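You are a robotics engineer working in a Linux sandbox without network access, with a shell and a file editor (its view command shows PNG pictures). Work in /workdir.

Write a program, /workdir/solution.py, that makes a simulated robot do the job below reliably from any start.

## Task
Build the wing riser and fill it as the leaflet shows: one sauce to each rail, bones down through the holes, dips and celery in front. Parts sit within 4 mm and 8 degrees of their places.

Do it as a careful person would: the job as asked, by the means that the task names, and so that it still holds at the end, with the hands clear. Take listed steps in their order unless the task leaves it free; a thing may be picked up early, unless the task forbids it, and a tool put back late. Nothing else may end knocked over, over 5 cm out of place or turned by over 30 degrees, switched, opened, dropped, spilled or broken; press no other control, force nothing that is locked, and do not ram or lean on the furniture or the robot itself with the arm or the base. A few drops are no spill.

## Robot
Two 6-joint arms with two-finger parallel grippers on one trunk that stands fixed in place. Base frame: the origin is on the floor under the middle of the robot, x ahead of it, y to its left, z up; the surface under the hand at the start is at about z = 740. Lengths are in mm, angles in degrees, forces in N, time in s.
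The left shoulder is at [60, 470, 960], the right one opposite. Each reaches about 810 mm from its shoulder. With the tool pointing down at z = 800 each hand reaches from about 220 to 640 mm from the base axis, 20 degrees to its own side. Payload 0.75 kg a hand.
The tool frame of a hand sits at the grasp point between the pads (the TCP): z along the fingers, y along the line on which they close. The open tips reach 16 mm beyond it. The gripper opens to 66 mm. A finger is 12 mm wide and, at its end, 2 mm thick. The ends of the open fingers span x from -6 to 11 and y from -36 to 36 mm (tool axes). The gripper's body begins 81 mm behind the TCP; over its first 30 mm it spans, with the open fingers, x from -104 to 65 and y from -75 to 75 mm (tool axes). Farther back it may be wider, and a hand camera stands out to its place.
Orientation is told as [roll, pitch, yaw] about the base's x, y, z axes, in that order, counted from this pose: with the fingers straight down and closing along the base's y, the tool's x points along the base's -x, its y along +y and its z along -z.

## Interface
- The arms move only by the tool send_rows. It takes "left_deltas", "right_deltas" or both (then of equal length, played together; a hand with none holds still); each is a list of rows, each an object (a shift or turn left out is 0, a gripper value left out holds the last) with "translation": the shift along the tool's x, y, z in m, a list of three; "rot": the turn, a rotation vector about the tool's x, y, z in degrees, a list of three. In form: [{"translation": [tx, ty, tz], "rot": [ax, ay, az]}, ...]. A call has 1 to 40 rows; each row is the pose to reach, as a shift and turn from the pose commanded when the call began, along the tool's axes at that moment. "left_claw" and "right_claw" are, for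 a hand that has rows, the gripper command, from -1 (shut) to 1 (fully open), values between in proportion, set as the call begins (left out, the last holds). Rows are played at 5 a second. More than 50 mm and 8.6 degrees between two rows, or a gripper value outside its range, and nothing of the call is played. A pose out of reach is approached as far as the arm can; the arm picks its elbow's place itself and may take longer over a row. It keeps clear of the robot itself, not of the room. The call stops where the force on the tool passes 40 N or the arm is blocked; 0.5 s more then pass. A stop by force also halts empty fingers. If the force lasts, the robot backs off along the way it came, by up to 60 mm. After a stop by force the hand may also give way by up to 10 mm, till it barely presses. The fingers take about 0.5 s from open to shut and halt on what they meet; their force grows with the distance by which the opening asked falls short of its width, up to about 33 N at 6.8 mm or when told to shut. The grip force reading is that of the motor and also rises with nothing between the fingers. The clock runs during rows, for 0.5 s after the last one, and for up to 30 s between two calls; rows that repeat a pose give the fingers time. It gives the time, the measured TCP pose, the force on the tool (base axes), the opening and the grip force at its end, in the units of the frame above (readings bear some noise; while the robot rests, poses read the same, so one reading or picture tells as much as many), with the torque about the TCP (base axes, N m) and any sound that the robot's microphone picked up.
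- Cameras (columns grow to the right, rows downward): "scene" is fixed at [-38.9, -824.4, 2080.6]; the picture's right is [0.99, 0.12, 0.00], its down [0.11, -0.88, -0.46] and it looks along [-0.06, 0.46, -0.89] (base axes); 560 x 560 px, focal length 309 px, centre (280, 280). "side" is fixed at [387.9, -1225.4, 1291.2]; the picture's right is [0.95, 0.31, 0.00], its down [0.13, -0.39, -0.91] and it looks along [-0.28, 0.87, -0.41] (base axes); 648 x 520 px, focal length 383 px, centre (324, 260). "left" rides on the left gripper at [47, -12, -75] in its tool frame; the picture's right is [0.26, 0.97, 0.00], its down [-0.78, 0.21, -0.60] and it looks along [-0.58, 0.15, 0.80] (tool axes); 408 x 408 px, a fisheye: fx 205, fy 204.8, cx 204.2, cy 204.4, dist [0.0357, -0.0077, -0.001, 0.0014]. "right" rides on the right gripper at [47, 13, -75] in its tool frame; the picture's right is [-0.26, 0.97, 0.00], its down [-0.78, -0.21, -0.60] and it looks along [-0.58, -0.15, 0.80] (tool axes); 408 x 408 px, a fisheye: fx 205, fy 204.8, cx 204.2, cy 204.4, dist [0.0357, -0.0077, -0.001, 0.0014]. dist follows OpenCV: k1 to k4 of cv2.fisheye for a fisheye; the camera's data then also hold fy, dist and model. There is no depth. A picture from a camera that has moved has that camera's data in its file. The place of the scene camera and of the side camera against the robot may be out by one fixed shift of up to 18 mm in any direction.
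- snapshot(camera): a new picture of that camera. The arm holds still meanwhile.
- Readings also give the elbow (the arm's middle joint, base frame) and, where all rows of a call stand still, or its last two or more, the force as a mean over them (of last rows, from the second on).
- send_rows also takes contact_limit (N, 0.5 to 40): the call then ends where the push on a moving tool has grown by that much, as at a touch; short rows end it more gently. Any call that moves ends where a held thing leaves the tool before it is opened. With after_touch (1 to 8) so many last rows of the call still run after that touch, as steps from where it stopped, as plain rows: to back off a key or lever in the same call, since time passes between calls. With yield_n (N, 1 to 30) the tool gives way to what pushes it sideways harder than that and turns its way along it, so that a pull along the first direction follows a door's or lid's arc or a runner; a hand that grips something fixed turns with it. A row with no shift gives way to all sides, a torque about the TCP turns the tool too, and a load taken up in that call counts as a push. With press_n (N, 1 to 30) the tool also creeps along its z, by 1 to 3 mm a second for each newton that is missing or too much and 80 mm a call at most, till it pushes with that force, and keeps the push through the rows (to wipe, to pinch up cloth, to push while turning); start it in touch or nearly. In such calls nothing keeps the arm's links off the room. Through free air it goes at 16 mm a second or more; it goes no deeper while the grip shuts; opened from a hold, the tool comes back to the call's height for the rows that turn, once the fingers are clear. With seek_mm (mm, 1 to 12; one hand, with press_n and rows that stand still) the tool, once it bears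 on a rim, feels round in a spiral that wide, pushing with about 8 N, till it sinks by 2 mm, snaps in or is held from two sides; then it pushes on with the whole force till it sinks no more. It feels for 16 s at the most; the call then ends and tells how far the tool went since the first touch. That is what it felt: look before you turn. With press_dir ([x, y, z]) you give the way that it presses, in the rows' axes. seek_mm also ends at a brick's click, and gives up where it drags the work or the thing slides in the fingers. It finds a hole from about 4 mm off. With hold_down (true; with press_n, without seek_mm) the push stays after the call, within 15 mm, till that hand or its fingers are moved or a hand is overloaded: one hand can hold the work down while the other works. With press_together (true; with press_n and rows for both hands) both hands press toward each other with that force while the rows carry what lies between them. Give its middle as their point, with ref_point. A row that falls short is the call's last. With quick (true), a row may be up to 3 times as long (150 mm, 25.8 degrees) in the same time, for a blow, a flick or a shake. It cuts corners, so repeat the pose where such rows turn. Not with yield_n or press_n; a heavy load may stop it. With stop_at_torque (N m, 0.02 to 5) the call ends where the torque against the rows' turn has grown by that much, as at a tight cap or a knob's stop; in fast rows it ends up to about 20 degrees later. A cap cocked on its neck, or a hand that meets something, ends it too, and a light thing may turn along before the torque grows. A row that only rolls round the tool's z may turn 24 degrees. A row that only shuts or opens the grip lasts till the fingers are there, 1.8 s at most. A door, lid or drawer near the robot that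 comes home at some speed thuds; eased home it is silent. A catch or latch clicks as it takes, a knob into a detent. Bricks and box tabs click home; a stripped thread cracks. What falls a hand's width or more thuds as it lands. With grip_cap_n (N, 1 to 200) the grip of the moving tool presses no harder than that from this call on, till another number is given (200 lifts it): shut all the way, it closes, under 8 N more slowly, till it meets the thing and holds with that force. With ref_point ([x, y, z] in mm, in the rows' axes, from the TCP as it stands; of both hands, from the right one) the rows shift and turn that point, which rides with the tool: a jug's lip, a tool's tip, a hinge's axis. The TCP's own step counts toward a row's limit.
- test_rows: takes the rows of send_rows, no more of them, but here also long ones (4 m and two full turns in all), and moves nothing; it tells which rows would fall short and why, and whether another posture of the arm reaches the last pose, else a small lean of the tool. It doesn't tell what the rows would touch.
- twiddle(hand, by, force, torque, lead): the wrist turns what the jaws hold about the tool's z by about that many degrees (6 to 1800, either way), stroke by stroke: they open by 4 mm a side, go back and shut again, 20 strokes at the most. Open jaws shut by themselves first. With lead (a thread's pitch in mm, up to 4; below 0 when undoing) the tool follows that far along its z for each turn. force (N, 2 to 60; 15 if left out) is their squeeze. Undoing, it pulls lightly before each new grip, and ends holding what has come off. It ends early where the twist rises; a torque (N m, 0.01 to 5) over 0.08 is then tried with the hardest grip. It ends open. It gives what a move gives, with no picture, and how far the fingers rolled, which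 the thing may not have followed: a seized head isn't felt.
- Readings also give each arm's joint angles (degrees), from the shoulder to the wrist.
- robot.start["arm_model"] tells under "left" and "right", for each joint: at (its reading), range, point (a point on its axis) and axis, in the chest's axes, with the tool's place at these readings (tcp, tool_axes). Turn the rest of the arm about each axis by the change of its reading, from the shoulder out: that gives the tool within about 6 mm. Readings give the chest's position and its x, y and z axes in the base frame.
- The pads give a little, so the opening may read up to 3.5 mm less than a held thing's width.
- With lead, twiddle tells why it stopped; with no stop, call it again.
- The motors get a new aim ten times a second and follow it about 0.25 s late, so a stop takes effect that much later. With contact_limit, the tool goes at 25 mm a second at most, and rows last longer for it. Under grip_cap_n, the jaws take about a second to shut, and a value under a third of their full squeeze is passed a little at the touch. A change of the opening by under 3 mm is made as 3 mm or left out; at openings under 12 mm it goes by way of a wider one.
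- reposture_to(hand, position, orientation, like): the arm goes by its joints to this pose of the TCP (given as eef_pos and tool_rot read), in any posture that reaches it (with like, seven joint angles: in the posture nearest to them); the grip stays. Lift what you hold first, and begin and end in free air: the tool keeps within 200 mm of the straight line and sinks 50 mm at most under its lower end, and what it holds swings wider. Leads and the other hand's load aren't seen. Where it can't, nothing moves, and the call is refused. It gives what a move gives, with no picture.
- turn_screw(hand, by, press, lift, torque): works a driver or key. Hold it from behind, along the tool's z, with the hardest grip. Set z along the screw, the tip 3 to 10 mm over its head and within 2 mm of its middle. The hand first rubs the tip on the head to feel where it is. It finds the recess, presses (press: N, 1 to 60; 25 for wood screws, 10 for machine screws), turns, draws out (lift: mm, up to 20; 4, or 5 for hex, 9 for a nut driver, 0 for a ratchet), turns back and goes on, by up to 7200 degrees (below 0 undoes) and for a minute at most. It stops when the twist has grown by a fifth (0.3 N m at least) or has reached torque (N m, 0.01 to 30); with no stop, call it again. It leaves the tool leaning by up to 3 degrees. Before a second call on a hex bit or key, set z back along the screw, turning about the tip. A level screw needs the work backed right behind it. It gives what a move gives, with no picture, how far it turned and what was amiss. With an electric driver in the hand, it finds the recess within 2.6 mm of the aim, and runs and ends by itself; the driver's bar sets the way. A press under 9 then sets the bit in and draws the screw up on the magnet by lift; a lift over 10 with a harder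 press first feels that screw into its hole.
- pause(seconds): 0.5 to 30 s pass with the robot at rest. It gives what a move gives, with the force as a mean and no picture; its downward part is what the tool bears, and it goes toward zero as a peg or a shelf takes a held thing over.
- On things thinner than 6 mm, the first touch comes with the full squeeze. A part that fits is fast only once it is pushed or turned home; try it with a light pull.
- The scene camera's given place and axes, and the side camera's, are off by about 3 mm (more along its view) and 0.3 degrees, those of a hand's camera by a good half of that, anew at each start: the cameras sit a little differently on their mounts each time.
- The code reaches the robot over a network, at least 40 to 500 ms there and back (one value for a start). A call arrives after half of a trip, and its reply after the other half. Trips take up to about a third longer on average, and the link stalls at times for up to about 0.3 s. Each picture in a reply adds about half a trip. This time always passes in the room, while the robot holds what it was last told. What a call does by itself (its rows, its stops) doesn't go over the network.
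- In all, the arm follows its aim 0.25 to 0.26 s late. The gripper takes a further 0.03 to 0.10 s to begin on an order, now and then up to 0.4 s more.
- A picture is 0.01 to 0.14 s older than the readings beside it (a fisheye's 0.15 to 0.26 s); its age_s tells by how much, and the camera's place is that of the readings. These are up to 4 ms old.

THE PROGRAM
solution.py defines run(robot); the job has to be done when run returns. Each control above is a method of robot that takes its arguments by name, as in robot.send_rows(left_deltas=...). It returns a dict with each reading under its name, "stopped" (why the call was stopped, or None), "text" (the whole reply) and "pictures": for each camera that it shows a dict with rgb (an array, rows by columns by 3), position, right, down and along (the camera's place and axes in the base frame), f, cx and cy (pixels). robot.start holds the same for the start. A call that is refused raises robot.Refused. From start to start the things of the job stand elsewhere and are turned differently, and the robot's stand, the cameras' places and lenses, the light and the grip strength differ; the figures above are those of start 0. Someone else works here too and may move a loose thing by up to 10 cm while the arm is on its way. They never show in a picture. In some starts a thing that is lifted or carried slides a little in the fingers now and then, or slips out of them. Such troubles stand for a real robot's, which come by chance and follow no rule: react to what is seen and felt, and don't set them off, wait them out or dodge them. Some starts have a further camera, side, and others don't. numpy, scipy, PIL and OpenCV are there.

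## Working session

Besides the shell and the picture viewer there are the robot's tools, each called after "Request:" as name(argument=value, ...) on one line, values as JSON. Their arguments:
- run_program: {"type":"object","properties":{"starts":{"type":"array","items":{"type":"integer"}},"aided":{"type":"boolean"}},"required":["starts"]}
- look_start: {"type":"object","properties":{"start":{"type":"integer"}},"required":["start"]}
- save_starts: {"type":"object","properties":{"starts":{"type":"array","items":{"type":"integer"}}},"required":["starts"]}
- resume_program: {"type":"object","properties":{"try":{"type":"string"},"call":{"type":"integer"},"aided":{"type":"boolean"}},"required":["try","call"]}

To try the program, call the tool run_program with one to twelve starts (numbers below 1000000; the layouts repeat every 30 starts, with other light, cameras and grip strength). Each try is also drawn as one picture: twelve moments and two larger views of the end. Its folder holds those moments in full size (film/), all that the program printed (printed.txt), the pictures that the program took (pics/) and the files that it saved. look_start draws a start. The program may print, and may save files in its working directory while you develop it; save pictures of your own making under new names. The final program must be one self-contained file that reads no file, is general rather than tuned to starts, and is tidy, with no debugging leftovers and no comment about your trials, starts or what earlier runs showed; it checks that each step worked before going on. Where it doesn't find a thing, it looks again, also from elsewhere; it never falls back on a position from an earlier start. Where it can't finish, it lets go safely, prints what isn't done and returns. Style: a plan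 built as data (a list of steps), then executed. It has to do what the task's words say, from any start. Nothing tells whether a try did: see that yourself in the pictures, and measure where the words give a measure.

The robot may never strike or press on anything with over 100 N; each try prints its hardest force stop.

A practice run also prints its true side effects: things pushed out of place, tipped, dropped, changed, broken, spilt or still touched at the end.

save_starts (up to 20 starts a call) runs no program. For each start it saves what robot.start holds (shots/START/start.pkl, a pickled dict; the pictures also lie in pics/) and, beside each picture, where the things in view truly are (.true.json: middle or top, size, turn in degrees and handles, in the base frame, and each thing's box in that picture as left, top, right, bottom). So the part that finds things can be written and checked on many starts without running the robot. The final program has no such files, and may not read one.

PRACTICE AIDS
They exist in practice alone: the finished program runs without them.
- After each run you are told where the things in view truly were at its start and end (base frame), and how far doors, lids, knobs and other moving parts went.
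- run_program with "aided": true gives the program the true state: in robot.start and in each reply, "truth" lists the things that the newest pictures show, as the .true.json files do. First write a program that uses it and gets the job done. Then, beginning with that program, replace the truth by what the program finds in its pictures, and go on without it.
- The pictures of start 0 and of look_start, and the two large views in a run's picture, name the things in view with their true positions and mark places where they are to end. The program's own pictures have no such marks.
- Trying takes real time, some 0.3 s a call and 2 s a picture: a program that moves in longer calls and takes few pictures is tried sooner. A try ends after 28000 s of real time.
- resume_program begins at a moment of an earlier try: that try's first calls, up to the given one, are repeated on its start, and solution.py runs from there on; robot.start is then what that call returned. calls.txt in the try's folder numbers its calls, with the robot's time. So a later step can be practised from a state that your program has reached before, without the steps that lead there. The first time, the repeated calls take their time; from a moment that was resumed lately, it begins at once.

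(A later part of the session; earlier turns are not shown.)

```bash
cd /workdir; cat src/a_geometry.py src/b_shapes.py
```

```text
"""Build the wing riser and fill it as the leaflet shows.

The hand cameras match models of the parts to their pictures.  One Kalman filter holds
the poses of the parts together with the errors of both arms, so every picture also
calibrates the arm that took it.  Lengths are in mm, angles in degrees.
"""
import functools
import itertools
from collections import namedtuple

import cv2
import numpy as np
from scipy.spatial.transform import Rotation

# ---------------------------------------------------------------- geometry

X, Y, Z = np.eye(3)
RAD = np.pi / 180
TABLE = 740.0
AROUND = np.array([0 * X, 11 * X, -11 * X, 11 * Y, -11 * Y])


def unit(v):
    v = np.asarray(v, float)
    return v / (np.linalg.norm(v, axis=-1, keepdims=True) + 1e-12)


def skew(v):
    return np.array([[0, -v[2], v[1]], [v[2], 0, -v[0]], [-v[1], v[0], 0]])


def rot(vector):
    """Rotation matrix of a rotation vector."""
    return cv2.Rodrigues(np.asarray(vector, float) * RAD)[0]


def rotvec(matrix):
    return Rotation.from_matrix(matrix).as_rotvec() / RAD


def angle(a, b):
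    return np.arccos(np.clip(unit(a) @ unit(b), -1, 1)) / RAD


def wrap(degrees):
    return (degrees + 180) % 360 - 180


def pose(place=(0, 0, 0), turn=None):
    m = np.eye(4)
    m[:3, 3] = place
    if turn is not None:
        m[:3, :3] = turn if np.ndim(turn) == 2 else rot(turn)
    return m


def inverse(m):
    return pose(-m[:3, :3].T @ m[:3, 3], m[:3, :3].T)


def apply(m, points):
    return np.asarray(points, float) @ m[:3, :3].T + m[:3, 3]


def shifted(m, by):
    return pose(by) @ m


def turned(m, vector, about):
    r = rot(vector)
    return pose(about - r @ about, r) @ m


def small_pose(twist):
    """Pose of a twist: a rotation vector, then a shift."""
    return pose(twist[3:], twist[:3])


def twist_of(m):
    return np.r_[rotvec(m[:3, :3]), m[:3, 3]]


def adjoint(m):
    """Carries a twist given in the frame m over to the frame in which m is given."""
    r = m[:3, :3]
    a = np.zeros((6, 6))
    a[:3, :3] = a[3:, 3:] = r
    a[3:, :3] = skew(m[:3, 3]) @ r * RAD
    return a


def blend(a, b, share):
    return pose(a[:3, 3] + share * (b[:3, 3] - a[:3, 3]),
                rot(share * rotvec(b[:3, :3] @ a[:3, :3].T)) @ a[:3, :3])


def frame(z_axis, y_hint, place=(0, 0, 0)):
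    z = unit(z_axis)
    x = unit(np.cross(y_hint, z))
    return pose(place, np.c_[x, np.cross(z, x), z])


def heading(degrees):
    return np.array([np.cos(degrees * RAD), np.sin(degrees * RAD), 0])


def bearing(v):
    return np.arctan2(v[1], v[0]) / RAD


# ---------------------------------------------------------------- kinematics

FINGERS_DOWN = np.diag([-1.0, 1, -1])
UPPER_ARM, UPPER_ARM_BEND, FOREARM, HAND = 305.85, 11.23, 300.0, 199.75
SIDE = {"left": -1, "right": 1}
OTHER = {"left": "right", "right": "left"}


def shoulder(hand):
    return np.array([60, -470.0 * SIDE[hand], 960])


def forward(hand, q):
    """The tool's pose, and each joint's axis and a point on it."""
    s = SIDE[hand]
    waist = rot(Z * s * q[0])
    forearm = waist @ rot(Y * (q[1] + q[2]))
    rolled = forearm @ rot(Z * s * q[3])
    tool = rolled @ rot(Y * q[4]) @ rot(Z * s * q[5])
    root = shoulder(hand)
    elbow = root + waist @ rot(Y * (q[1] + UPPER_ARM_BEND))[:, 2] * UPPER_ARM
    wrist = elbow + forearm[:, 2] * FOREARM
    axes = np.array([s * Z, waist[:, 1], waist[:, 1], s * forearm[:, 2], rolled[:, 1], s * tool[:, 2]])
    points = np.array([root, root, elbow, wrist, wrist, wrist])
    return pose(wrist + tool[:, 2] * HAND, tool), axes, points


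def solve(hand, tools):
    """Joint angles for tool poses (..., 4, 4), with the wrist bent forward; NaN where out of reach."""
    s = SIDE[hand]
    w = tools[..., :3, 3] - tools[..., :3, 2] * HAND - shoulder(hand)
    d = np.linalg.norm(w, axis=-1)
    waist = np.arctan2(w[..., 1], w[..., 0])
    with np.errstate(invalid="ignore"):
        line = np.arccos(w[..., 2] / d)
        upper = line - np.arccos((UPPER_ARM ** 2 + d * d - FOREARM ** 2) / (2 * UPPER_ARM * d))
        fore = line + np.arccos((FOREARM ** 2 + d * d - UPPER_ARM ** 2) / (2 * FOREARM * d))
    cw, sw, cf, sf = np.cos(waist), np.sin(waist), np.cos(fore), np.sin(fore)
    to_forearm = np.stack([np.stack([cf * cw, cf * sw, -sf], -1), np.stack([-sw, cw, 0 * sw], -1),
                           np.stack([sf * cw, sf * sw, cf], -1)], -2)
    m = to_forearm @ tools[..., :3, :3]
    upper = upper - UPPER_ARM_BEND * RAD
    return np.stack([s * waist, upper, fore - upper, s * np.arctan2(m[..., 1, 2], m[..., 0, 2]),
                     np.arccos(np.clip(m[..., 2, 2], -1, 1)), s * np.arctan2(m[..., 2, 1], -m[..., 2, 0])], -1) / RAD


# ---------------------------------------------------------------- the parts' shapes

CUES = ("walnut", "wood", "light", "yellow", "brown", "red", "bone", "green", "pale", "any")
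BOX, BALL, DRUM = range(3)


class Shape:
    """Edge samples for the cameras, and solids for occlusion and clearance.

    A sample is a point with the normals of its two faces and the colour cue of its inside.
    It counts where it lies on the outline; a rim counts whenever its first face is in view.
    """

    def __init__(self, roughness=0.15, heart=0.0, hollow=False):
        self.roughness, self.heart, self.hollow = roughness, heart * Z, hollow
        self.samples, self.solids = [], []

    def sample(self, point, first, second, cue, rim=False):
        self.samples.append([*point, *unit(first), *unit(second), CUES.index(cue), rim])

    def line(self, a, b, first, second, cue, rim=False, step=3.0):
        a, b = np.array(a, float), np.array(b, float)
        length = np.linalg.norm(b - a)
        for t in np.linspace(2, length - 2, max(int(length / step), 1)):
            self.sample(a + (b - a) * t / length, first, second, cue, rim)

    def prism(self, outline, u, v, low, high, cue, step=3.0):
        """An anticlockwise outline in the plane of u and v, drawn out along their cross product."""
        w = np.cross(u, v)
        corners = [a * u + b * v for a, b in outline]
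        ends = corners[1:] + corners[:1]
        normals = [np.cross(b - a, w) for a, b in zip(corners, ends)]
        for i, (a, b) in enumerate(zip(corners, ends)):
            self.line(a + low * w, b + low * w, -w, normals[i], cue, step=step)
            self.line(a + high * w, b + high * w, w, normals[i], cue, step=step)
            if np.cross(normals[i - 1], normals[i]) @ w > 0:
                self.line(a + low * w, a + high * w, normals[i - 1], normals[i], cue, step=step)

    def lathe(self, foot, profile, cue, around=24, step=3.0):
        """An upright body of revolution; the profile lists (radius, height) from the bottom up."""
        profile = np.array(profile, float)
        spans = np.diff(profile, axis=0)
        normals = unit(spans[:, ::-1] * [1, -1])
        half = 180 / around
        for a in np.arange(around) * 2 * half:
            def lift(flat, off=0.0):
                return flat[0] * heading(a + off) + flat[1] * Z
            for i, span in enumerate(spans):
                if i and normals[i - 1, 0] * normals[i, 1] > normals[i - 1, 1] * normals[i, 0]:
                    self.sample(foot + lift(profile[i]), lift(normals[i - 1]), lift(normals[i]), cue)
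                count = int(round(abs(span[1]) / step))
                for t in (np.arange(count) + 0.5) / max(count, 1):
                    self.sample(foot + lift(profile[i] + t * span), lift(normals[i], -half), lift(normals[i], half), cue)

    def round_hole(self, centre, radius, count):
        for a in np.arange(count) * 360 / count:
            self.sample(centre + radius * heading(a), Z, -heading(a), "light", rim=True)

    def square_hole(self, x0, x1, y0, y1, z):
        corners = np.array([[x0, y0, z], [x1, y0, z], [x1, y1, z], [x0, y1, z]])
        for a, b in zip(corners, np.roll(corners, -1, 0)):
            self.line(a, b, Z, np.cross(Z, b - a), "light", rim=True, step=4)

    def solid(self, low, high, form=BOX):
        """A box, or the ball or upright drum that fits it."""
        low, high = np.array(low, float), np.array(high, float)
        self.solids.append([*(low + high) / 2, *np.abs(high - low) / 2, form])

    def done(self):
        table, solids = np.array(self.samples).reshape(-1, 11), np.array(self.solids)
        self.points, self.first, self.second = table[:, :3], table[:, 3:6], table[:, 6:9]
        self.cue, self.rim = table[:, 9].astype(int), table[:, 10] > 0
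        self.centres, self.halves, self.forms = solids[:, :3], solids[:, 3:6], solids[:, 6]
        self.cloud = self.points[np.unique(np.round(self.points / 5), axis=0, return_index=True)[1]]
        self.low, self.high = (self.centres - self.halves).min(0), (self.centres + self.halves).max(0)
        self.middle, self.radius = (self.low + self.high) / 2, np.linalg.norm(self.high - self.low) / 2
        return self

    def outline(self, eye):
        """The samples that count as seen from here, and the way outward from each, across the line of sight."""
        view = unit(eye - self.points)
        a, b = (self.first * view).sum(1), (self.second * view).sum(1)
        index = np.flatnonzero(np.where(self.rim, a > 0.2, a * b < 0))
        a, b = a[index, None], b[index, None]
        return index, unit((self.second[index] * a - self.first[index] * b) * np.sign(a))

    def distance(self, points):
        """How far each point lies outside the solids."""
        nearest = np.full(len(points), np.inf)
        for centre, half, form in zip(self.centres, self.halves, self.forms):
            d = np.abs(points - centre)
            if form == BALL:
                gap = np.linalg.norm(d, axis=1) * (1 - 1 / (np.linalg.norm(d / half, axis=1) + 1e-9))
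            else:
                d = d - half if form == BOX else np.c_[np.hypot(d[:, 0], d[:, 1]), d[:, 2]] - half[1:]
                gap = np.linalg.norm(np.maximum(d, 0), axis=1) + np.minimum(d.max(1), 0)
            nearest = np.minimum(nearest, gap)
        return nearest


def rectangle(x, y):
    return [(-x, -y), (x, -y), (x, y), (-x, y)]


# The board's frame lies in the middle of its top, with x to its back.  The other frames lie
# under the middle of the part, but a lollipop's is in its meat, with the bone along -z.
BOARD_THICKNESS = 20.0
RISER_X, GROOVE_Y, GROOVE_DEPTH = 40.0, 98.0, 12.0
FRONT_X, POCKET_PITCH, POCKET_DEPTH, CELERY_Y = -78.0, 62.0, 4.0, 115.0
STEP_RUN, STEP_TOPS, PEG_HEIGHT = 46.0, (61.6, 81.6, 101.6), 15.4
RAIL_THICKNESS, HOLE_PITCH = 10.0, 58.0
PAN_HEIGHT, RIB_HEIGHT = 16.0, 4.5
MEAT_RADIUS, MEAT_SEAT, BONE_END = 17.3, 20.7, 64.3
CUP_HEIGHT = 31.8
TRAY = TABLE + 4


def board_shape():
    s = Shape()
    s.prism(rectangle(120, 135), X, Y, -BOARD_THICKNESS, 0, "walnut", step=4)
    for side in (-1, 1):
        s.square_hole(RISER_X - 69.7, RISER_X + 69.7, side * GROOVE_Y - 5.35, side * GROOVE_Y + 5.35, 0)
        s.square_hole(FRONT_X - 37.2, FRONT_X + 37.2, side * CELERY_Y - 11.65, side * CELERY_Y + 11.65, 0)
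    for k in (-1, 0, 1):
        s.round_hole(np.array([FRONT_X, k * POCKET_PITCH, 0]), 22.7, 28)
    s.solid((-120, -135, -BOARD_THICKNESS), (120, 135, 0))
    for side in (-1, 1):
        s.solid((RISER_X + side * 67, -50, 0), (RISER_X + side * 70, 50, RIB_HEIGHT))
        s.solid((RISER_X - 40, side * 87, 0), (RISER_X + 40, side * 90, RIB_HEIGHT))
    return s.done()


def side_shape():
    s = Shape(heart=50)
    low, middle, high = STEP_TOPS
    s.prism([(-69, 0), (69, 0), (69, high), (23, high), (23, middle), (-23, middle), (-23, low), (-69, low)],
            X, Z, -4.5, 4.5, "wood")
    for k, top in enumerate(STEP_TOPS):
        x = (k - 1) * STEP_RUN
        s.solid((x - 23, -4.5, 0), (x + 23, 4.5, top))
        s.solid((x - 4, -4, top), (x + 4, 4, top + PEG_HEIGHT), DRUM)
        s.lathe(np.array([x, 0, top]), [(4, 2), (4, 12), (2.8, 14.4), (0, 15.4)], "wood", around=12)
    return s.done()


def rail_shape():
    s = Shape(heart=RAIL_THICKNESS)
    s.prism(rectangle(18, 113), X, Y, 0, RAIL_THICKNESS, "wood")
    for k in (-1, 0, 1):
        s.round_hole(np.array([0, k * HOLE_PITCH, RAIL_THICKNESS]), 7.7, 16)
    for k in (-1, 1):
        s.round_hole(np.array([0, k * GROOVE_Y, RAIL_THICKNESS]), 4.75, 12)
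    for k in (-1, 1):
        s.solid((k * 7.7, -113, 0), (k * 18, 113, RAIL_THICKNESS))
        s.solid((-18, k * 7.7, 0), (18, k * (HOLE_PITCH - 7.7), RAIL_THICKNESS))
        s.solid((-18, k * (HOLE_PITCH + 7.7), 0), (18, k * 113, RAIL_THICKNESS))
    return s.done()


def pan_shape():
    s = Shape(roughness=0.4)
    for k in (-1, 1):
        s.line((k * 65, -72, 15), (k * 65, 72, 15), Z, k * X, "light", rim=True)
        s.line((-52, k * 85, 15), (52, k * 85, 15), Z, k * Y, "light", rim=True)
        s.solid((k * 63.5 - 1.5, -83, 0), (k * 63.5 + 1.5, 83, PAN_HEIGHT))
        s.solid((-63, k * 83.5 - 1.5, 0), (63, k * 83.5 + 1.5, PAN_HEIGHT))
    s.solid((-63, -83, 0), (63, 83, 1.5))
    return s.done()


def lollipop_shape(colour):
    s = Shape(roughness=0.6)
    s.lathe(np.zeros(3), [(5, -23), (10, -18.5), (13.5, -13.5), (16, -8), (MEAT_RADIUS, 0), (16.4, 6.5), (14, 11.5),
                          (9.5, 16.3), (4.5, 18.4), (0, 18.8)], colour)
    s.lathe(np.zeros(3), [(0, -BONE_END), (4.3, -63.7), (5.3, -60), (5.1, -56), (4.2, -51), (4.3, -25)], "bone", around=16)
    s.solid((-MEAT_RADIUS, -MEAT_RADIUS, -22), (MEAT_RADIUS, MEAT_RADIUS, 20), BALL)
    s.solid((-4.6, -4.6, -BONE_END), (4.6, 4.6, -18), DRUM)
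    return s.done()


def cup_shape(colour):
    """Its glossy wall mirrors what is around, so only the rim and the dip go by colour."""
    s, cue = Shape(roughness=0.35, heart=25, hollow=True), "any" if colour == "pale" else colour
    s.lathe(np.zeros(3), [(0, 0), (20.7, 0), (23.4, 25)], "any", around=36, step=4)
    s.lathe(np.zeros(3), [(25, 29.8), (25, 30.6), (24.6, 31.4), (23.7, CUP_HEIGHT), (22.8, 31.4), (22.4, 30.6)], cue, around=45)
    for out in map(heading, range(0, 360, 8)):
        s.sample(24.7 * out + 29.6 * Z, out, -Z, cue, rim=True)
        if colour == "pale":
            s.sample(20.9 * out + 25 * Z, Z + 0.3 * out, out, colour)
    s.solid((-23.5, -23.5, 0), (23.5, 23.5, CUP_HEIGHT), DRUM)
    return s.done()


def tray_shape(bearers):
    s = Shape()
    s.solid((-165, -140, 0), (165, 140, TRAY - TABLE))
    for k in (-1, 1):
        s.solid((k * 160, -140, 0), (k * 165, 140, 12))
        s.solid((-165, k * 135, 0), (165, k * 140, 12))
        if bearers:
            s.solid((-4, k * 64, 0), (152, k * 72, 12))
    return s.done()


def rests_shape():
    """What a lollipop lies on, in a frame on the tray under its meat, with the bone along -x."""
    s = Shape()
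    s.solid((-53, -8, 0), (-47, 8, 9))
    for y in (-12.5, 12.5):
        s.solid((-8, y - 1.5, 0), (7, y + 1.5, 4))
    return s.done()


def celery_shape():
    s = Shape(roughness=0.4, heart=5)
    s.prism([(-4.5, 0), (4.5, 0), (9, 5), (9, 10), (-9, 10), (-9, 5)], Y, Z, -33, 33, "green")
    s.solid((-33, -8.5, 0), (33, 8.5, 9.5))
    return s.done()


# The hand in tool axes: sections of a finger (z, then x from and to, then y outward from the pad), and its boxes.
FINGER = np.array([(17, 0, 8, 0, 2.5), (0, -6, 11, 1, 8.5), (-33, -16, 18.5, 5, 21), (-41, -19, 25, 6, 27),
                   (-53, -22, 26, 6, 27), (-81, -17, 19, 6, 27)])
HAND_BOXES = [((-27, -76, -102), (27, 76, -68)), ((25, -26, -98), (68, 26, -74)),
              ((-106, -23, -128), (-25, 23, -80)), ((-38, -38, -235), (38, 38, -102))]
OPEN = 66.0


def finger_section(z):
    return [np.interp(-z, -FINGER[:, 0], column) for column in FINGER[:, 1:].T]


def box_surface(low, high, step):
    lines = [np.linspace(a, b, int(np.ceil((b - a) / step)) + 1) for a, b in zip(low, high)]
    points = np.stack(np.meshgrid(*lines), -1).reshape(-1, 3)
    return points[((points == low) | (points == high)).any(1)]


def finger_surface(depths, step):
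    return np.vstack([box_surface((x0, y0, z), (x1, y1, z), step) for z in depths for x0, x1, y0, y1 in [finger_section(z)]])


FINGER_POINTS = np.vstack([finger_surface(np.arange(17, -20, -4), 5), finger_surface(np.arange(-25, -70, -8), 11)])
BODY_OUTLINE = np.vstack([box_surface(*box, 60) for box in HAND_BOXES])
BODY_POINTS = np.vstack([box_surface(*box, step) for box, step in zip(HAND_BOXES, (11, 12, 12, 19))])


def hand_points(opening):
    finger = FINGER_POINTS + Y * opening / 2
    return np.vstack([finger, finger * [1, -1, 1], BODY_POINTS])


@functools.lru_cache(None)
def hand_shape(opening):
    s = Shape()
    for box in HAND_BOXES:
        s.solid(*box)
    for side, (near, far) in itertools.product((-1, 1), [(17, 5), (5, -10), (-10, -25), (-25, -38), (-38, -68)]):
        x0, x1, y0, y1 = finger_section((near + 2 * far) / 3)
        s.solid((x0, side * (y0 + opening / 2), far), (x1, side * (y1 + opening / 2), near))
    return s.done()


def forearm_shape():
    s = Shape()
    s.solid((-36, -36, -FOREARM), (36, 36, 0), DRUM)
    s.done().cloud = box_surface((-28, -28, -FOREARM), (28, 28, 0), 30)
    return s


FOREARM_SHAPE = forearm_shape()

# The trays and the rests on them, from the counter under the middle rail and under the middle piece of meat.
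FIXTURES = {
    "rail": [(tray_shape(bearers=True), pose((-74, 0, 0)))],
    "lollipop": [(tray_shape(bearers=False), pose((-21, -52, 0)))]
    + [(rests_shape(), pose((x, y, TRAY - TABLE))) for x in (-100, 0, 100) for y in (-60, 0, 60)],
}
```

```bash
cd /workdir; cat src/i_worker.py src/h_cell.py
```

```text
# ---------------------------------------------------------------- taking and putting down

# How far a part may move unseen: in the fingers (about and along the tool's axes), then the board when it is pushed.
GRIPPED = (0.7, 2.5, 0.7, 1.5, 0.4, 1.5)
CARRIED = (0.2, 1.0, 0.2, 0.5, 0.1, 0.5)
SLID = (2, 8, 2, 5, 0.5, 5)
SLID_FLAT = (0.3, 8, 0.3, 5, 0.2, 5)
NUDGED = (0.02, 0.02, 0.25, 0.8, 0.8, 0.02)

# Where a part is to go: a function that gives its pose, and the things that carry it there.
Place = namedtuple("Place", "seat carriers")


class Doubtful(Trouble):
    """A trouble after which a part has to be looked for anew."""

    def __init__(self, message, thing):
        super().__init__(message)
        self.thing = thing


class Lost(Doubtful):
    def __init__(self, thing):
        super().__init__(f"the {thing} is not where it was", thing)


def in_tool_axes(local, sigmas):
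    change = adjoint(inverse(local))
    return change @ spread_of(*sigmas) @ change.T


def miss(thing, where, seat):
    """How far a part is from its seat: sideways, upward, and in degrees."""
    off = apply(where, thing.shape.heart) - apply(seat, thing.shape.heart)
    if KINDS[thing.kind].turns > 2:
        return np.hypot(*off[:2]), off[2], angle(where[:3, 2], seat[:3, 2])
    turns = [np.linalg.norm(rotvec((inverse(seat @ turn) @ where)[:3, :3])) for turn in symmetries(thing.kind)]
    return np.hypot(*off[:2]), off[2], min(turns)


class Worker(Cell):
    """Takes parts, passes them from hand to hand and puts them down, looking as it goes."""

    def close_on(self, hand, thing, grip, squeeze):
        """Shut the fingers on a thing that lies somewhere or that the other hand holds."""
        def tool(by):
            return backed(self.world.where(thing) @ grip.pose, by)

        self.set_fingers(hand, grip.opening)
        self.travel(hand, tool(BACK_OFF))
        if not self.look(hand, thing):
            raise Lost(thing)
        self.settle(hand, tool(BACK_OFF), 3.5, up_and_down=5)
        self.glide(hand, tool(20))
        self.look(hand, thing)
        self.settle(hand, tool(20), (grip.opening - grip.width) / 3.5, up_and_down=4)
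        self.glide(hand, tool(0))
        for _ in range(3):
            self.look(hand, thing)
            self.settle(hand, tool(0), 1.6, tries=3, up_and_down=1.8)
            if np.linalg.norm((self.world.tool(hand) - tool(0))[:3, 3]) < 3.5:
                break
        self.set_fingers(hand, 0, squeeze)
        if not is_held(grip, self.world.widths[hand]):
            thing.misses.append(grip.pose)
            self.world.loosen(thing, shaken_by(thing, 2))
            self.let_go(hand, grip)
            raise Trouble(f"the fingers miss the {thing}")

    def take(self, hand, thing, grip):
        world = self.world
        self.close_on(hand, thing, grip, KINDS[thing.kind].squeeze)
        if thing.origin is None:
            thing.origin = world.where(thing)
        local = inverse(world.tool(hand)) @ world.where(thing)
        pads = local @ grip.pose
        local = shifted(turned(local, np.cross(pads[:3, 1], Y) / RAD, pads[:3, 3]), -Y * pads[1, 3])
        world.put(thing, hand, local, in_tool_axes(local, GRIPPED))
        thing.grip = grip

    def let_go(self, hand, grip):
        self.set_fingers(hand, grip.opening)
        self.withdraw(hand, backed(self.world.tool(hand)))

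    def check_hold(self, hand, *beside, watcher=None, carried=True):
        """See how the part sits in the fingers, where it may have slid or swung, most likely if carried; gives what was seen."""
        world, thing = self.world, self.world.held(hand)
        if not world.grasps(hand):
            raise Lost(thing)
        pictures = {eye: self.picture(eye) for eye in (hand, watcher) if eye}

        def rate(local, sigmas, handicap):
            thing.local = local
            fits = [world.compare(eye, picture, thing, in_tool_axes(local, sigmas))[0] for eye, picture in pictures.items()]
            score = sum(fit.seen * (fit.edges - 0.3 - handicap) * fit.inside for fit in fits)
            return score, local, sigmas, min((fit.edges for fit in fits if fit.seen > 20), default=max(fit.edges for fit in fits))

        before, slid = thing.local, SLID_FLAT if thing.grip.width < 12 else SLID
        options = [rate(before, CARRIED, 0), rate(before, slid, 0.07 if carried and thing.kind != "cup" else 0.2)]
        if max(option[3] for option in options) < 0.6:
            swung = [rate(turned(before, Y * swing, 8 * Z), slid, 0.2) for swing in range(-112, 113, 16)]
            options += [option for option in swung if option[3] > 0.65]
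        _, thing.local, sigmas, _ = max(options, key=lambda option: option[0])
        world.loosen(thing, in_tool_axes(thing.local, sigmas))
        return self.witness(pictures, thing, *beside)

    def pick_up(self, hand, thing, grip):
        lift = lift_of(thing)
        self.rest(OTHER[hand])
        self.take(hand, thing, grip)
        self.withdraw(hand, shifted(self.world.tool(hand), Z * lift))
        self.check_hold(hand)

    def hand_over(self, giver, thing, grip, meeting_pose):
        given = thing.grip
        self.travel(giver, meeting_pose @ inverse(thing.local))
        self.check_hold(giver)
        self.take(OTHER[giver], thing, grip)
        self.let_go(giver, given)
        self.check_hold(OTHER[giver], watcher=giver)
        self.rest(giver)

    def insert(self, hand, thing, place, turn, watcher):
        """Line the held part up over its seat and lower it, stage by stage; tells whether it is seen to be in."""
        world, kind = self.world, KINDS[thing.kind]

        def readings(height):
            return self.readings_for(hand, shifted(place.seat() @ turn, Z * height) @ inverse(thing.local))

        def stray(carried=False):
            """How far the part's feet are off sideways, how high the highest is, how far it leans, and what is seen."""
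            seen = self.check_hold(hand, *place.carriers, watcher=watcher, carried=carried)
            where, seat = world.where(thing), place.seat() @ turn
            off = apply(where, kind.feet) - apply(seat, kind.feet)
            return np.hypot(off[:, 0], off[:, 1]).max(), off[:, 2].max(), angle(where[:3, 2], seat[:3, 2]), seen

        sideways, height, tilt, seen = stray(carried=True)
        if place.carriers and not set(place.carriers) & set(seen):
            raise Lost(place.carriers[0])
        for k in range(8):
            if tilt > 18:
                raise Trouble(f"the {thing} has swung in the fingers")
            self.run_in(hand, readings(kind.entry + 3 * (k == 0)), readings(kind.entry) - readings(kind.entry + 10))
            sideways, height, tilt, seen = stray()
            level = -2.5 < height - kind.drop < 3.5 if kind.drop else height < kind.entry + 6
            if thing in seen and sideways < kind.play * (1 + k / 12) and level and tilt < 2:
                break
        if thing not in seen or sideways > 3.5:
            raise Trouble(f"the {thing} can't be lined up")
        if kind.drop:
            return level and sideways < 2.2

        def shake(hard):
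            world.moved(hand, world.joints[hand], shaken=hard)
            world.loosen(self.board, spread_of(*NUDGED))
            for other in world.things:
                if other.step:
                    world.loosen(other, shaken_by(other, 0.25 if kind.entry > 12 else 0.1))

        above = world.tool(hand)
        for aim in [*np.arange(kind.entry - 10, 3, -13), -2.5]:
            self.run_on(hand, [readings(aim)])
            shake(aim < 0)
            sideways, height, tilt, _ = stray()
            depth = max(kind.entry - 15 - aim, 0)
            highest = max(aim + (3.3 + depth / 6 if thing.kind in FOOD else 5.5), min(kind.entry / 3, 6))
            if sideways > 3.5 + depth / 10 or height > highest or tilt > 5 + depth / 7:
                break
        else:
            # A pan that is caught on a rib looks much like one that is home, so it always feels its way in.
            if thing.kind != "pan" or not place.carriers:
                return True
        if thing.kind not in FOOD and place.carriers and sideways < 5 and tilt < 5:
            self.feel_down(hand)
            for _ in range(2):
                shake(True)
                sideways, height, tilt, _ = stray()
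            if sideways < 3.5 and height < 3:
                return True
        self.withdraw(hand, shifted(above, Z * 10))
        return False

    def put_down(self, hand, thing, place, turn):
        """Bring the held part over its seat, with the other hand's camera looking on, and let go once it is in."""
        world, kind, seat = self.world, KINDS[thing.kind], place.seat()
        self.travel(hand, shifted(seat @ turn, Z * (kind.entry + 14)) @ inverse(thing.local))
        own, low = unit(seat[:3, 3] - world.camera(hand)[:3, 3]), 3 * (kind.turns > 2)
        sights = (apply(seat, kind.feet)[:, None] + AROUND + Z * (kind.entry - 2)).reshape(-1, 3)
        watching = self.go_and_see(OTHER[hand], sights, 190, lambda ways: -3 * (ways @ own) ** 2 - low * ways[:, 2] ** 2)
        watcher = OTHER[hand] if watching else None
        if not any(self.insert(hand, thing, place, turn, watcher) for _ in range(4)):
            raise Trouble(f"the {thing} doesn't go into its place")
        self.set_fingers(hand, thing.grip.opening)
        settled = place.seat() @ min(symmetries(thing.kind), key=lambda other: np.abs(other - turn)[:3, :3].sum())
        carrier = self.board if place.carriers else None
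        world.put(thing, carrier, inverse(world.where(carrier)) @ settled, shaken_by(thing, 1.3))
        self.withdraw(hand, backed(world.tool(hand)))
        seen = self.witness({eye: self.picture(eye) for eye in (hand, watcher) if eye}, thing, *place.carriers)
        self.rest(OTHER[hand])
        if thing not in seen:
            raise Lost(thing)


# ---------------------------------------------------------------- moving and looking

SHOVED = (1, 1, 4, 6, 6, 1)


def denies(fit):
    return fit.seen > 25 and fit.edges < 0.4 and fit.inside < 0.5


class Cell(Rig):
    """Moves the hands clear of everything, and looks at things."""

    def __init__(self, robot):
        super().__init__(robot)
        self.back, self.floor, self.fixtures = 660.0, TABLE, []

    def scene(self, hand, without=()):
        return Scene(self.world.bodies(hand, [self.world.held(hand), *without]) + self.fixtures, self.back, self.floor)

    def scene_about(self, thing):
        """All but the hands and this part; while it lies as it was found, the trays keep their place against it."""
        drift = np.zeros(3) if thing.found is None else (self.world.where(thing) - thing.found)[:3, 3]
        trays = [(shape, shifted(at, drift * (np.linalg.norm(drift) < 9))) for shape, at in self.fixtures]
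        return Scene([(other.shape, self.world.where(other)) for other in self.world.things if other is not thing] + trays, self.back)

    def readings_for(self, hand, tool):
        q = self.world.readings_for(hand, tool)
        if np.isnan(q).any():
            raise Trouble(f"the {hand} hand can't reach {np.round(tool[:3, 3])}")
        return q

    def try_travel(self, hand, goal, tries=12):
        """Go to a tool pose or to joint readings, if there is a clear route that the robot can take."""
        goal = self.readings_for(hand, goal) if goal.ndim == 2 else goal
        for route in itertools.islice(clear_routes(self.world, hand, goal, self.scene(hand)), tries):
            if self.can_follow(hand, route):
                self.follow(hand, route, pace=28 if self.world.held(hand) else 42)
                return True
        return False

    def travel(self, hand, goal):
        """Go there; an empty hand that is in the way makes room."""
        other = OTHER[hand]
        if not (self.try_travel(hand, goal)
                or not self.world.held(other) and self.try_travel(other, REST) and self.try_travel(hand, goal)):
            raise Trouble(f"no clear way for the {hand} hand")

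    def rest(self, hand):
        if np.abs(self.world.joints[hand] - REST).max() > 6:
            self.travel(hand, REST)

    def come_clear(self, hand):
        """Leave whatever the hand is near: upward with its load, or else backward with wider fingers."""
        world, tool, load = self.world, self.world.tool(hand), self.world.held(hand)
        points = apply(world.where(load), load.shape.cloud) if load else apply(tool, hand_points(world.widths[hand]))
        if self.scene(hand).clearance(points, 15) < 15:
            if not load:
                self.set_fingers(hand, min(world.widths[hand] + 10, OPEN))
            self.withdraw(hand, shifted(tool, Z * (KINDS[load.kind].entry + 10)) if load else backed(tool))

    def withdraw(self, hand, tool):
        """Go straight to a pose away from the work; where the arm can't, go as far straight up, or raise it by its shoulder."""
        world, now = self.world, self.world.tool(hand)
        distance = np.linalg.norm((tool - now)[:3, 3])
        for goal in (tool, shifted(now, Z * distance)):
            q = world.readings_for(hand, goal)
            if np.isfinite(q).all() and self.can_follow(hand, [q - self.lag(hand, q, np.sign(q - world.joints[hand]))]):
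                return self.glide(hand, goal, free=False)
        self.follow(hand, [world.joints[hand] - [0, distance / 10, 0, 0, 0, 0]], pace=12, free=False)

    def glide(self, hand, *tools, pace=16.0, free=True):
        """Go in straight lines through these tool poses."""
        line = [self.world.tool(hand)]
        for tool in tools:
            start, count = line[-1], int(np.linalg.norm(tool[:3, 3] - line[-1][:3, 3]) / 16) + 1
            line += [blend(start, tool, (k + 1) / count) for k in range(count)]
        self.follow(hand, [self.readings_for(hand, tool) for tool in line[1:]], pace, free)

    def settle(self, hand, tool, within, tries=4, up_and_down=2.0):
        """Correct the hand till it is near enough to the pose."""
        for _ in range(tries):
            now = self.world.tool(hand)
            off = now[:3, 3] - tool[:3, 3]
            if np.hypot(*off[:2]) < within and abs(off[2]) < up_and_down and np.abs(twist_of(inverse(tool) @ now)[:3]).max() < 0.4 + within / 2:
                return
            self.glide(hand, tool, pace=24)

    def look(self, hand, *wanted, picture=None):
        """Match what is near the camera to a picture; gives those of the wanted things that fit."""
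        world, picture = self.world, picture or self.picture(hand)
        back = inverse(world.camera(hand))
        ranges = {thing: apply(back @ world.where(thing), thing.shape.middle) for thing in world.things}
        near = [thing for thing, at in ranges.items() if thing not in wanted and at[2] > 0 and not (thing.step and thing.kind == "pan")
                and np.linalg.norm(at) < 200 + 1.5 * thing.shape.radius]
        near.sort(key=lambda thing: np.linalg.norm(ranges[thing]) / thing.shape.radius)
        seen = []
        for thing in near[:1] + list(wanted) + near[1:6]:
            fit, good = world.observe(hand, picture, thing)
            if good or (thing in wanted or fit.misfit > MISFIT) and self.catch_up(hand, picture, thing):
                seen.append(thing)
        return [thing for thing in wanted if thing in seen]

    def witness(self, pictures, thing, *beside):
        """Look with several cameras; the thing counts as seen only if none shows something else in its place."""
        seen = [other for eye, picture in pictures.items() for other in self.look(eye, *beside, thing, picture=picture)]
        if seen.count(thing) < len(pictures) and any(denies(self.world.compare(*view, thing)[0]) for view in pictures.items()):
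            return [other for other in seen if other is not thing]
        return seen

    def catch_up(self, hand, picture, thing):
        """Follow a thing that has been shoved a little, by itself or with the board; tells whether that fits the picture."""
        world = self.world
        if thing.parent in SIDE:
            return False
        if thing.step:
            world.loosen(thing, shaken_by(thing, 0.6))
            if world.observe(hand, picture, thing)[1]:
                return True
        fit = world.compare(hand, picture, thing, level_spread(world.where(thing), SHOVED))[0]
        if fit.seen < (70 if thing.kind == "board" else 25) or fit.edges < 0.7 or fit.inside < 0.7 or fit.misfit > MISFIT:
            return False
        moved = thing.parent if thing.step and thing.kind in ("side", "rail") and fit.seen > 70 else thing
        world.loosen(moved, level_spread(world.where(moved), SHOVED))
        return world.observe(hand, picture, thing)[1]

    def viewpoints(self, hand, points, distance, liking):
        """Tool poses from which the hand's camera sees the points, the best first; `liking` rates lines of sight."""
        world, target, to_tool = self.world, np.mean(points, 0), inverse(self.world.mount(hand))
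        aim = inverse(frame(apply(to_tool, [12, 0, 120]), Y)) @ to_tool
        ways = np.array([-(heading(azimuth) * np.sin(slope * RAD) + Z * np.cos(slope * RAD))
                         for azimuth in range(0, 360, 20) for slope in (12, 28, 42, 55, 66)])
        eyes = np.array([frame(way, np.cross(Z, way), target - far * distance * way) for way in ways for far in (1, 1.3)])
        bodies = world.bodies(hand)
        shaded = np.array([hidden(points, eye[:3, 3], bodies).mean() for eye in eyes])
        poses = eyes[:, None] @ np.array([pose(turn=Z * roll) @ aim for roll in range(0, 360, 30)])
        costs = strain(world, hand, poses) + np.nan_to_num(np.abs(solve(hand, poses) - world.joints[hand]).max(-1)) / 150
        costs += (4 * shaded - liking(eyes[:, :3, 2]) + np.arange(len(eyes)) % 2 * 0.7)[:, None]
        scene, outline = self.scene(hand), hand_points(world.widths[hand])
        for eye, roll in zip(*np.unravel_index(np.argsort(costs.ravel())[:400], costs.shape)):
            if np.isfinite(costs[eye, roll]) and scene.clearance(apply(poses[eye, roll], outline), 40) >= 40:
                costs[eye] = np.inf
                yield poses[eye, roll]

    def go_and_see(self, hand, points, distance, liking):
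        """Bring the hand's camera to where it sees the points; tells whether there is such a place."""
        if self.world.widths[hand] < OPEN - 8:
            self.set_fingers(hand, OPEN)
        tools = itertools.islice(self.viewpoints(hand, np.atleast_2d(points), distance, liking), 12)
        return any(self.try_travel(hand, tool, tries=2) for tool in tools)
```

```bash
cd /workdir; cat src/k_job.py; cat /tmp/why.py
```

```text
# ---------------------------------------------------------------- the job

Step = namedtuple("Step", "kind colour place")
Way = namedtuple("Way", "cost thing hand grip turn taking meeting_pose")
# A rail that lies beyond FAR_AHEAD can't be brought to a top step that is farther than LONG_REACH from both shoulders.
FAR_AHEAD, LONG_REACH = 660, 705


class Missing(Trouble):
    """A part that a step needs has not been found."""


def build_plan(board, last_rail_x=0.0):
    """The leaflet's steps, with each part's place on the board; of like places, the one hardest to reach comes first."""
    def reach(place):
        return min(np.linalg.norm(apply(board, place) - shoulder(hand)) for hand in SIDE)

    rails = [np.array([RISER_X + (k - 1) * STEP_RUN, 0, top - GROOVE_DEPTH]) for k, top in enumerate(STEP_TOPS)]
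    plan = [("pan", None, (RISER_X, 0, 0))]
    plan += [("side", None, (RISER_X, y, -GROOVE_DEPTH)) for y in (-GROOVE_Y, GROOVE_Y)]
    top_first = last_rail_x > FAR_AHEAD and reach(rails[2]) > LONG_REACH
    plan += [("rail", None, rails[k]) for k in ((0, 2, 1) if top_first else (0, 1, 2))]
    for colour, rail in zip(("yellow", "brown", "red"), rails[::-1]):
        holes = [rail + (0, k * HOLE_PITCH, RAIL_THICKNESS + MEAT_SEAT) for k in (0, 1, -1)]
        plan += [("lollipop", colour, place) for place in sorted(holes, key=reach, reverse=True)]
    plan += [("cup", colour, (FRONT_X, k * POCKET_PITCH, -POCKET_DEPTH)) for k, colour in ((1, "pale"), (0, "red"), (-1, "green"))]
    plan += [("celery", None, (FRONT_X, y, -POCKET_DEPTH)) for y in (CELERY_Y, -CELERY_Y)]
    return [Step(kind, colour, pose(place)) for kind, colour, place in plan]


class Job(Finder):
    """Chooses a part, a hand and a grip for each step, and carries it out."""

    def __init__(self, robot):
        super().__init__(robot)
        self.todo = build_plan(pose())

    def placed(self, kind):
        return [thing for thing in self.world.things if thing.kind == kind and thing.step]

    def carriers(self, step):
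        if step.kind == "rail":
            return self.placed("side")
        if step.kind == "lollipop":
            return [rail for rail in self.placed("rail") if abs(rail.step.place[0, 3] - step.place[0, 3]) < 1]
        return [self.board]

    def seat(self, step):
        """Where a step's part belongs, going by where the parts that carry it have been seen."""
        place = step.place
        if step.kind == "rail":
            right, left = [apply(side.local @ inverse(side.step.place), place[:3, 3] + Y * side.step.place[1, 3])
                           for side in sorted(self.carriers(step), key=lambda side: side.step.place[1, 3])]
            place = frame(Z, left - right, (left + right) / 2)
        if step.kind == "lollipop":
            rail = self.carriers(step)[0]
            holes = apply(rail.local, [(0, k * HOLE_PITCH, RAIL_THICKNESS + MEAT_SEAT) for k in (-1, 0, 1)])
            place = pose(min(holes, key=lambda hole: np.linalg.norm(hole - place[:3, 3])))
        return self.world.where(self.board) @ place

    def in_place(self, thing, step, slack=1.0):
        """Whether a part sits in a step's place; meat may lean in its hole."""
        limits = (6.5, 3.5, 25) if thing.kind == "lollipop" else (4, 3.5, 7)
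        return thing.parent not in SIDE and np.all(np.abs(miss(thing, self.world.where(thing), self.seat(step))) < slack * np.array(limits))

    # ------------------------------------------------------------ choosing

    def candidates(self, step):
        """The parts worth planning for: one begun with, the nearest rail, the piece of meat that suits the place's distance."""
        world = self.world
        free = [t for t in world.things if (t.kind, t.colour) == step[:2] and not t.step]
        if not free:
            raise Missing(f"no {step.kind} is found")
        begun = [thing for thing in free if thing.origin is not None or self.in_place(thing, step)]
        if begun:
            return [max(begun, key=lambda thing: (thing.parent in SIDE, self.in_place(thing, step)))]
        if step.kind == "rail":
            return [min(free, key=lambda thing: world.where(thing)[0, 3])]
        if step.kind == "lollipop":
            def far(where):
                return np.linalg.norm(where[:3, 3] - shoulder("right"))
            rank = sum(far(self.seat(other)) < far(self.seat(step)) - 1 for other in self.todo if other[:2] == step[:2])
            return [sorted(free, key=lambda thing: far(world.where(thing)))[min(rank, len(free) - 1)]]
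        return free

    def best_way(self, thing, seat, where=None, changes=1):
        """How a part gets to a seat from where it is, or from another pose, changing hands so many times at most."""
        world, kind, scene = self.world, KINDS[thing.kind], self.scene_about(thing)
        changes *= thing.kind != "cup"
        held = thing.parent if thing.parent in SIDE and where is None else None
        sources = [Hold(thing)] if held else [
            Site(world, hand, thing, world.where(thing) if where is None else where, lift_of(thing), scene) for hand in SIDE]

        def target(hand, as_held=False):
            return Site(world, hand, thing, shifted(seat, Z * kind.drop), kind.entry - kind.drop + 8, scene, kind.tilts, as_held)

        targets, ways = {hand: target(hand, hand == held) for hand in SIDE}, []
        for source in sources:
            cost, g = choose_grip(source, targets[source.hand])
            ways.append(Way(cost, thing, source.hand, source.grip(g), targets[source.hand].turn(g), None, None))
        for source in sources if changes and min(way.cost for way in ways) > 2 else ():
            cost, g, taking, meeting_pose = choose_handover(world, thing, source, targets[OTHER[source.hand]], scene)
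            ways.append(Way(cost + 2, thing, source.hand, source.grip(g), None, taking, meeting_pose))
        for source in sources if changes > 1 and np.isinf(min(way.cost for way in ways)) else ():
            cost, g, taking, meeting_pose = choose_handover(world, thing, source, Midair(OTHER[source.hand], thing), scene)
            ways.append(Way(cost + choose_grip(target(source.hand))[0], thing, source.hand, source.grip(g), None, taking, meeting_pose))
        return min(ways, key=lambda way: way.cost)

    def stations(self, thing):
        """Free places to set a part down on its way: where it or its like came from, or at the board's front."""
        def on_board(place):
            return Place(lambda: self.world.where(self.board) @ place, [self.board])

        if thing.parent in SIDE:
            yield Place(thing.origin.copy, [])
        for step in self.todo if thing.kind == "cup" else ():
            if step.kind == "cup" and step.colour != thing.colour:
                yield on_board(step.place)
            if step.kind == "celery":
                yield from (on_board(shifted(step.place, (x, 0, POCKET_DEPTH))) for x in (0, -15, 15))
        for other in self.placed("cup" if thing.kind == "celery" else thing.kind):
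            for yaw in (0, 45, 90, 135) if thing.kind == "celery" else (0,):
                if other.origin is not None:
                    yield Place((other.origin @ pose(turn=Z * yaw)).copy, [])

    def station(self, thing, seat):
        """The best place from which a part that can't go straight to its seat can be taken anew, if there is one."""
        best, least = None, np.inf
        for place in self.stations(thing):
            cost = self.best_way(thing, place.seat(), changes=0).cost
            if cost < least:
                cost += self.best_way(thing, seat, place.seat()).cost
            if cost < least:
                best, least = place, cost
            if least < (1 if thing.kind == "cup" else 4):
                break
        return best

    # ------------------------------------------------------------ doing

    def bring(self, thing, place):
        """Carry a part to a place, planning anew from how it sits in the fingers."""
        for _ in range(6):
            way = self.best_way(thing, place.seat(), changes=2)
            if np.isinf(way.cost):
                break
            if thing.parent not in SIDE:
                self.pick_up(way.hand, thing, way.grip)
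            elif way.taking:
                self.hand_over(way.hand, thing, way.taking, way.meeting_pose)
            else:
                return self.put_down(way.hand, thing, place, way.turn)
        raise Doubtful(f"no hand can bring the {thing} to its place", thing)

    def carry_out(self, step):
        place, things = Place(functools.partial(self.seat, step), self.carriers(step)), self.candidates(step)
        thing = things[0]
        if not self.in_place(thing, step):
            cost, thing = min((self.best_way(thing, place.seat()) for thing in things), key=lambda way: way.cost)[:2]
            station = self.station(thing, place.seat()) if np.isinf(cost) else None
            if station:
                self.bring(thing, station)
            self.bring(thing, place)
            if not self.in_place(thing, step):
                raise Doubtful(f"the {thing} doesn't sit in its place", thing)
        self.world.attach(thing, self.board)
        thing.step = step

    def recover(self, trouble):
        """Bring the hands clear, see what they still hold, and find what has gone."""
        world, lost = self.world, trouble.thing if isinstance(trouble, Doubtful) else None
        seats = [self.seat(step) for step in self.todo[:1]]
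        for hand in sorted(SIDE, key=lambda hand: bool(world.held(hand))):
            thing = world.held(hand)
            if thing and not world.grasps(hand):
                self.forget(thing, *seats)
                self.withdraw(hand, shifted(world.tool(hand), Z * 40))
            self.come_clear(hand)
        if lost and (lost is self.board or lost.step):
            self.find_board_again()
        elif lost in world.things and lost.parent not in SIDE:
            self.forget(lost, *seats)
        if isinstance(trouble, Missing):
            self.find_parts(self.free_hands(world.where(self.board)[:3, 3]), astray=True)
        elif self.missing and self.missing[-1].hunches:
            self.find_again(self.missing[-1])
        for hand in SIDE:
            if world.held(hand):
                self.rest(OTHER[hand])
                watching = self.go_and_see(OTHER[hand], world.tool(hand)[:3, 3], 190, lambda ways: 3 * (ways @ world.tool(hand)[:3, 1]) ** 2)
                self.check_hold(hand, watcher=OTHER[hand] if watching else None)
                self.rest(OTHER[hand])

    def insist(self, action, *arguments):
        """Try an action, and after each trouble recover and try again."""
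        trouble = None
        for _ in range(8):
            try:
                if trouble:
                    self.recover(trouble)
                return action(*arguments)
            except Trouble as error:
                if isinstance(error, Missing) and isinstance(trouble, Missing):
                    raise
                trouble = error
        raise trouble

    def inspect(self):
        """Look at the finished riser from both sides; gives the parts that the pictures don't show in their places.

        The sides are hidden by now, and the rails speak for them.
        """
        world, spot = self.world, apply(self.world.where(self.board), [0, 0, 40])
        parts = [thing for thing in world.things if thing.step and thing.kind != "side"]
        votes = dict.fromkeys([self.board, *parts], 0)
        for hand in SIDE:
            for picture in filter(None, (self.survey(hand, spot, swing, 240) for swing in (-50, 30))):
                self.look(hand, self.board, picture=picture)
                for thing in votes:
                    fit = world.compare(hand, picture, thing, shaken_by(thing, 1))[0]
                    votes[thing] += (fit.seen > 15) * (1 if fit.edges > 0.45 and fit.inside > 0.5 else -1)
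                if votes[self.board] < 0 and sum(votes.values()) < 0:
                    raise Lost(self.board)
            self.rest(hand)
        return [thing for thing in parts if votes[thing] < 0 or not self.in_place(thing, thing.step, slack=2)]

    def take_stock(self):
        """Find the board, the parts and their trays, and lay the plan out for them."""
        world = self.world
        for hand in SIDE:
            self.rest(hand)
        self.find_board()
        self.find_parts(SIDE)
        self.find_trays()
        self.back = max(apply(world.where(thing), thing.shape.cloud)[:, 0].max() for thing in world.things) + 45
        rails = [world.where(thing)[0, 3] for thing in world.things if thing.kind == "rail"]
        self.todo = build_plan(world.where(self.board), max(rails, default=0))

    def work(self):
        """Carry out the plan; food that the last look doesn't find in its place is looked for and put there once more."""
        self.insist(self.take_stock)
        for last_round in (False, True):
            while self.todo:
                self.insist(self.carry_out, self.todo[0])
                self.todo.pop(0)
            amiss = self.insist(self.inspect)
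            self.todo = [thing.step for thing in amiss]
            if last_round or not amiss or any(thing.kind not in FOOD for thing in amiss):
                return
            for thing in amiss:
                self.forget(thing, self.seat(thing.step))
            self.insist(self.find_again, amiss[0])

    def set_free(self, hand):
        """Put back what the hand holds, or else lower it till it is nearly down, and take the hand away."""
        world, thing = self.world, self.world.held(hand)
        if thing:
            try:
                self.bring(thing, Place(thing.origin.copy, []))
            except Trouble:
                if thing.parent == hand:
                    room = self.scene(hand).clearance(apply(world.where(thing), thing.shape.cloud), 300)
                    self.glide(hand, shifted(world.tool(hand), -Z * room), pace=8, free=False)
                    self.let_go(hand, thing.grip)
                    world.attach(thing, None)
        self.come_clear(hand)
        self.rest(hand)


def run(robot):
    job = Job(robot)
    try:
        job.work()
    except Trouble as trouble:
        print(f"Stopped: {trouble}.")
    for hand in SIDE:
        try:
            job.set_free(hand)
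        except Trouble as trouble:
            print(f"The {hand} hand stays where it is: {trouble}.")
    left = [" ".join(filter(None, (step.colour, step.kind))) for step in job.todo]
    print("Not done: " + ", ".join(left) + "." if left else "The wing riser is built and filled.")
import sys; sys.path.insert(0,'/workdir/dev')
from load import *
job=restore(sys.argv[1],int(sys.argv[2])); W=job.world; step=job.todo[0]; seat=job.seat(step)
for t in job.candidates(step):
    P=W.where(t); print(t,t.parent,P[:3,3],'z',P[:3,2],'x',P[:3,0],'seat',seat[:3,3],'miss',np.round(miss(t,P,seat),1))
    kind=KINDS[t.kind]; scene=job.scene_about(t)
    for name,where,rise,tilts in (('src',P,lift_of(t),()),('dst',shifted(seat,Z*kind.drop),kind.entry-kind.drop,kind.tilts)):
        for h in SIDE:
            s=Site(W,h,t,where,rise,scene,tilts); r=np.isfinite(s.costs.min(0)).sum(); c=np.array([s.cost(g) for g in range(len(s.grips))])
            print(' ',name,h,'reach',r,'clear',np.isfinite(c).sum(),'best %.1f'%c.min())
    near=sorted((float(o.shape.distance(apply(inverse(W.where(o))@P,t.shape.cloud)).min()),str(o)) for o in W.things if o is not t)[:4]
    print('  near',[(round(a,1),b) for a,b in near],[round(float(s.distance(apply(inverse(at)@P,t.shape.cloud)).min()),1) for s,at in job.fixtures[:2]])
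    w=job.best_way(t,seat,changes=2); print('  way',w.cost,w.hand,bool(w.taking))
```

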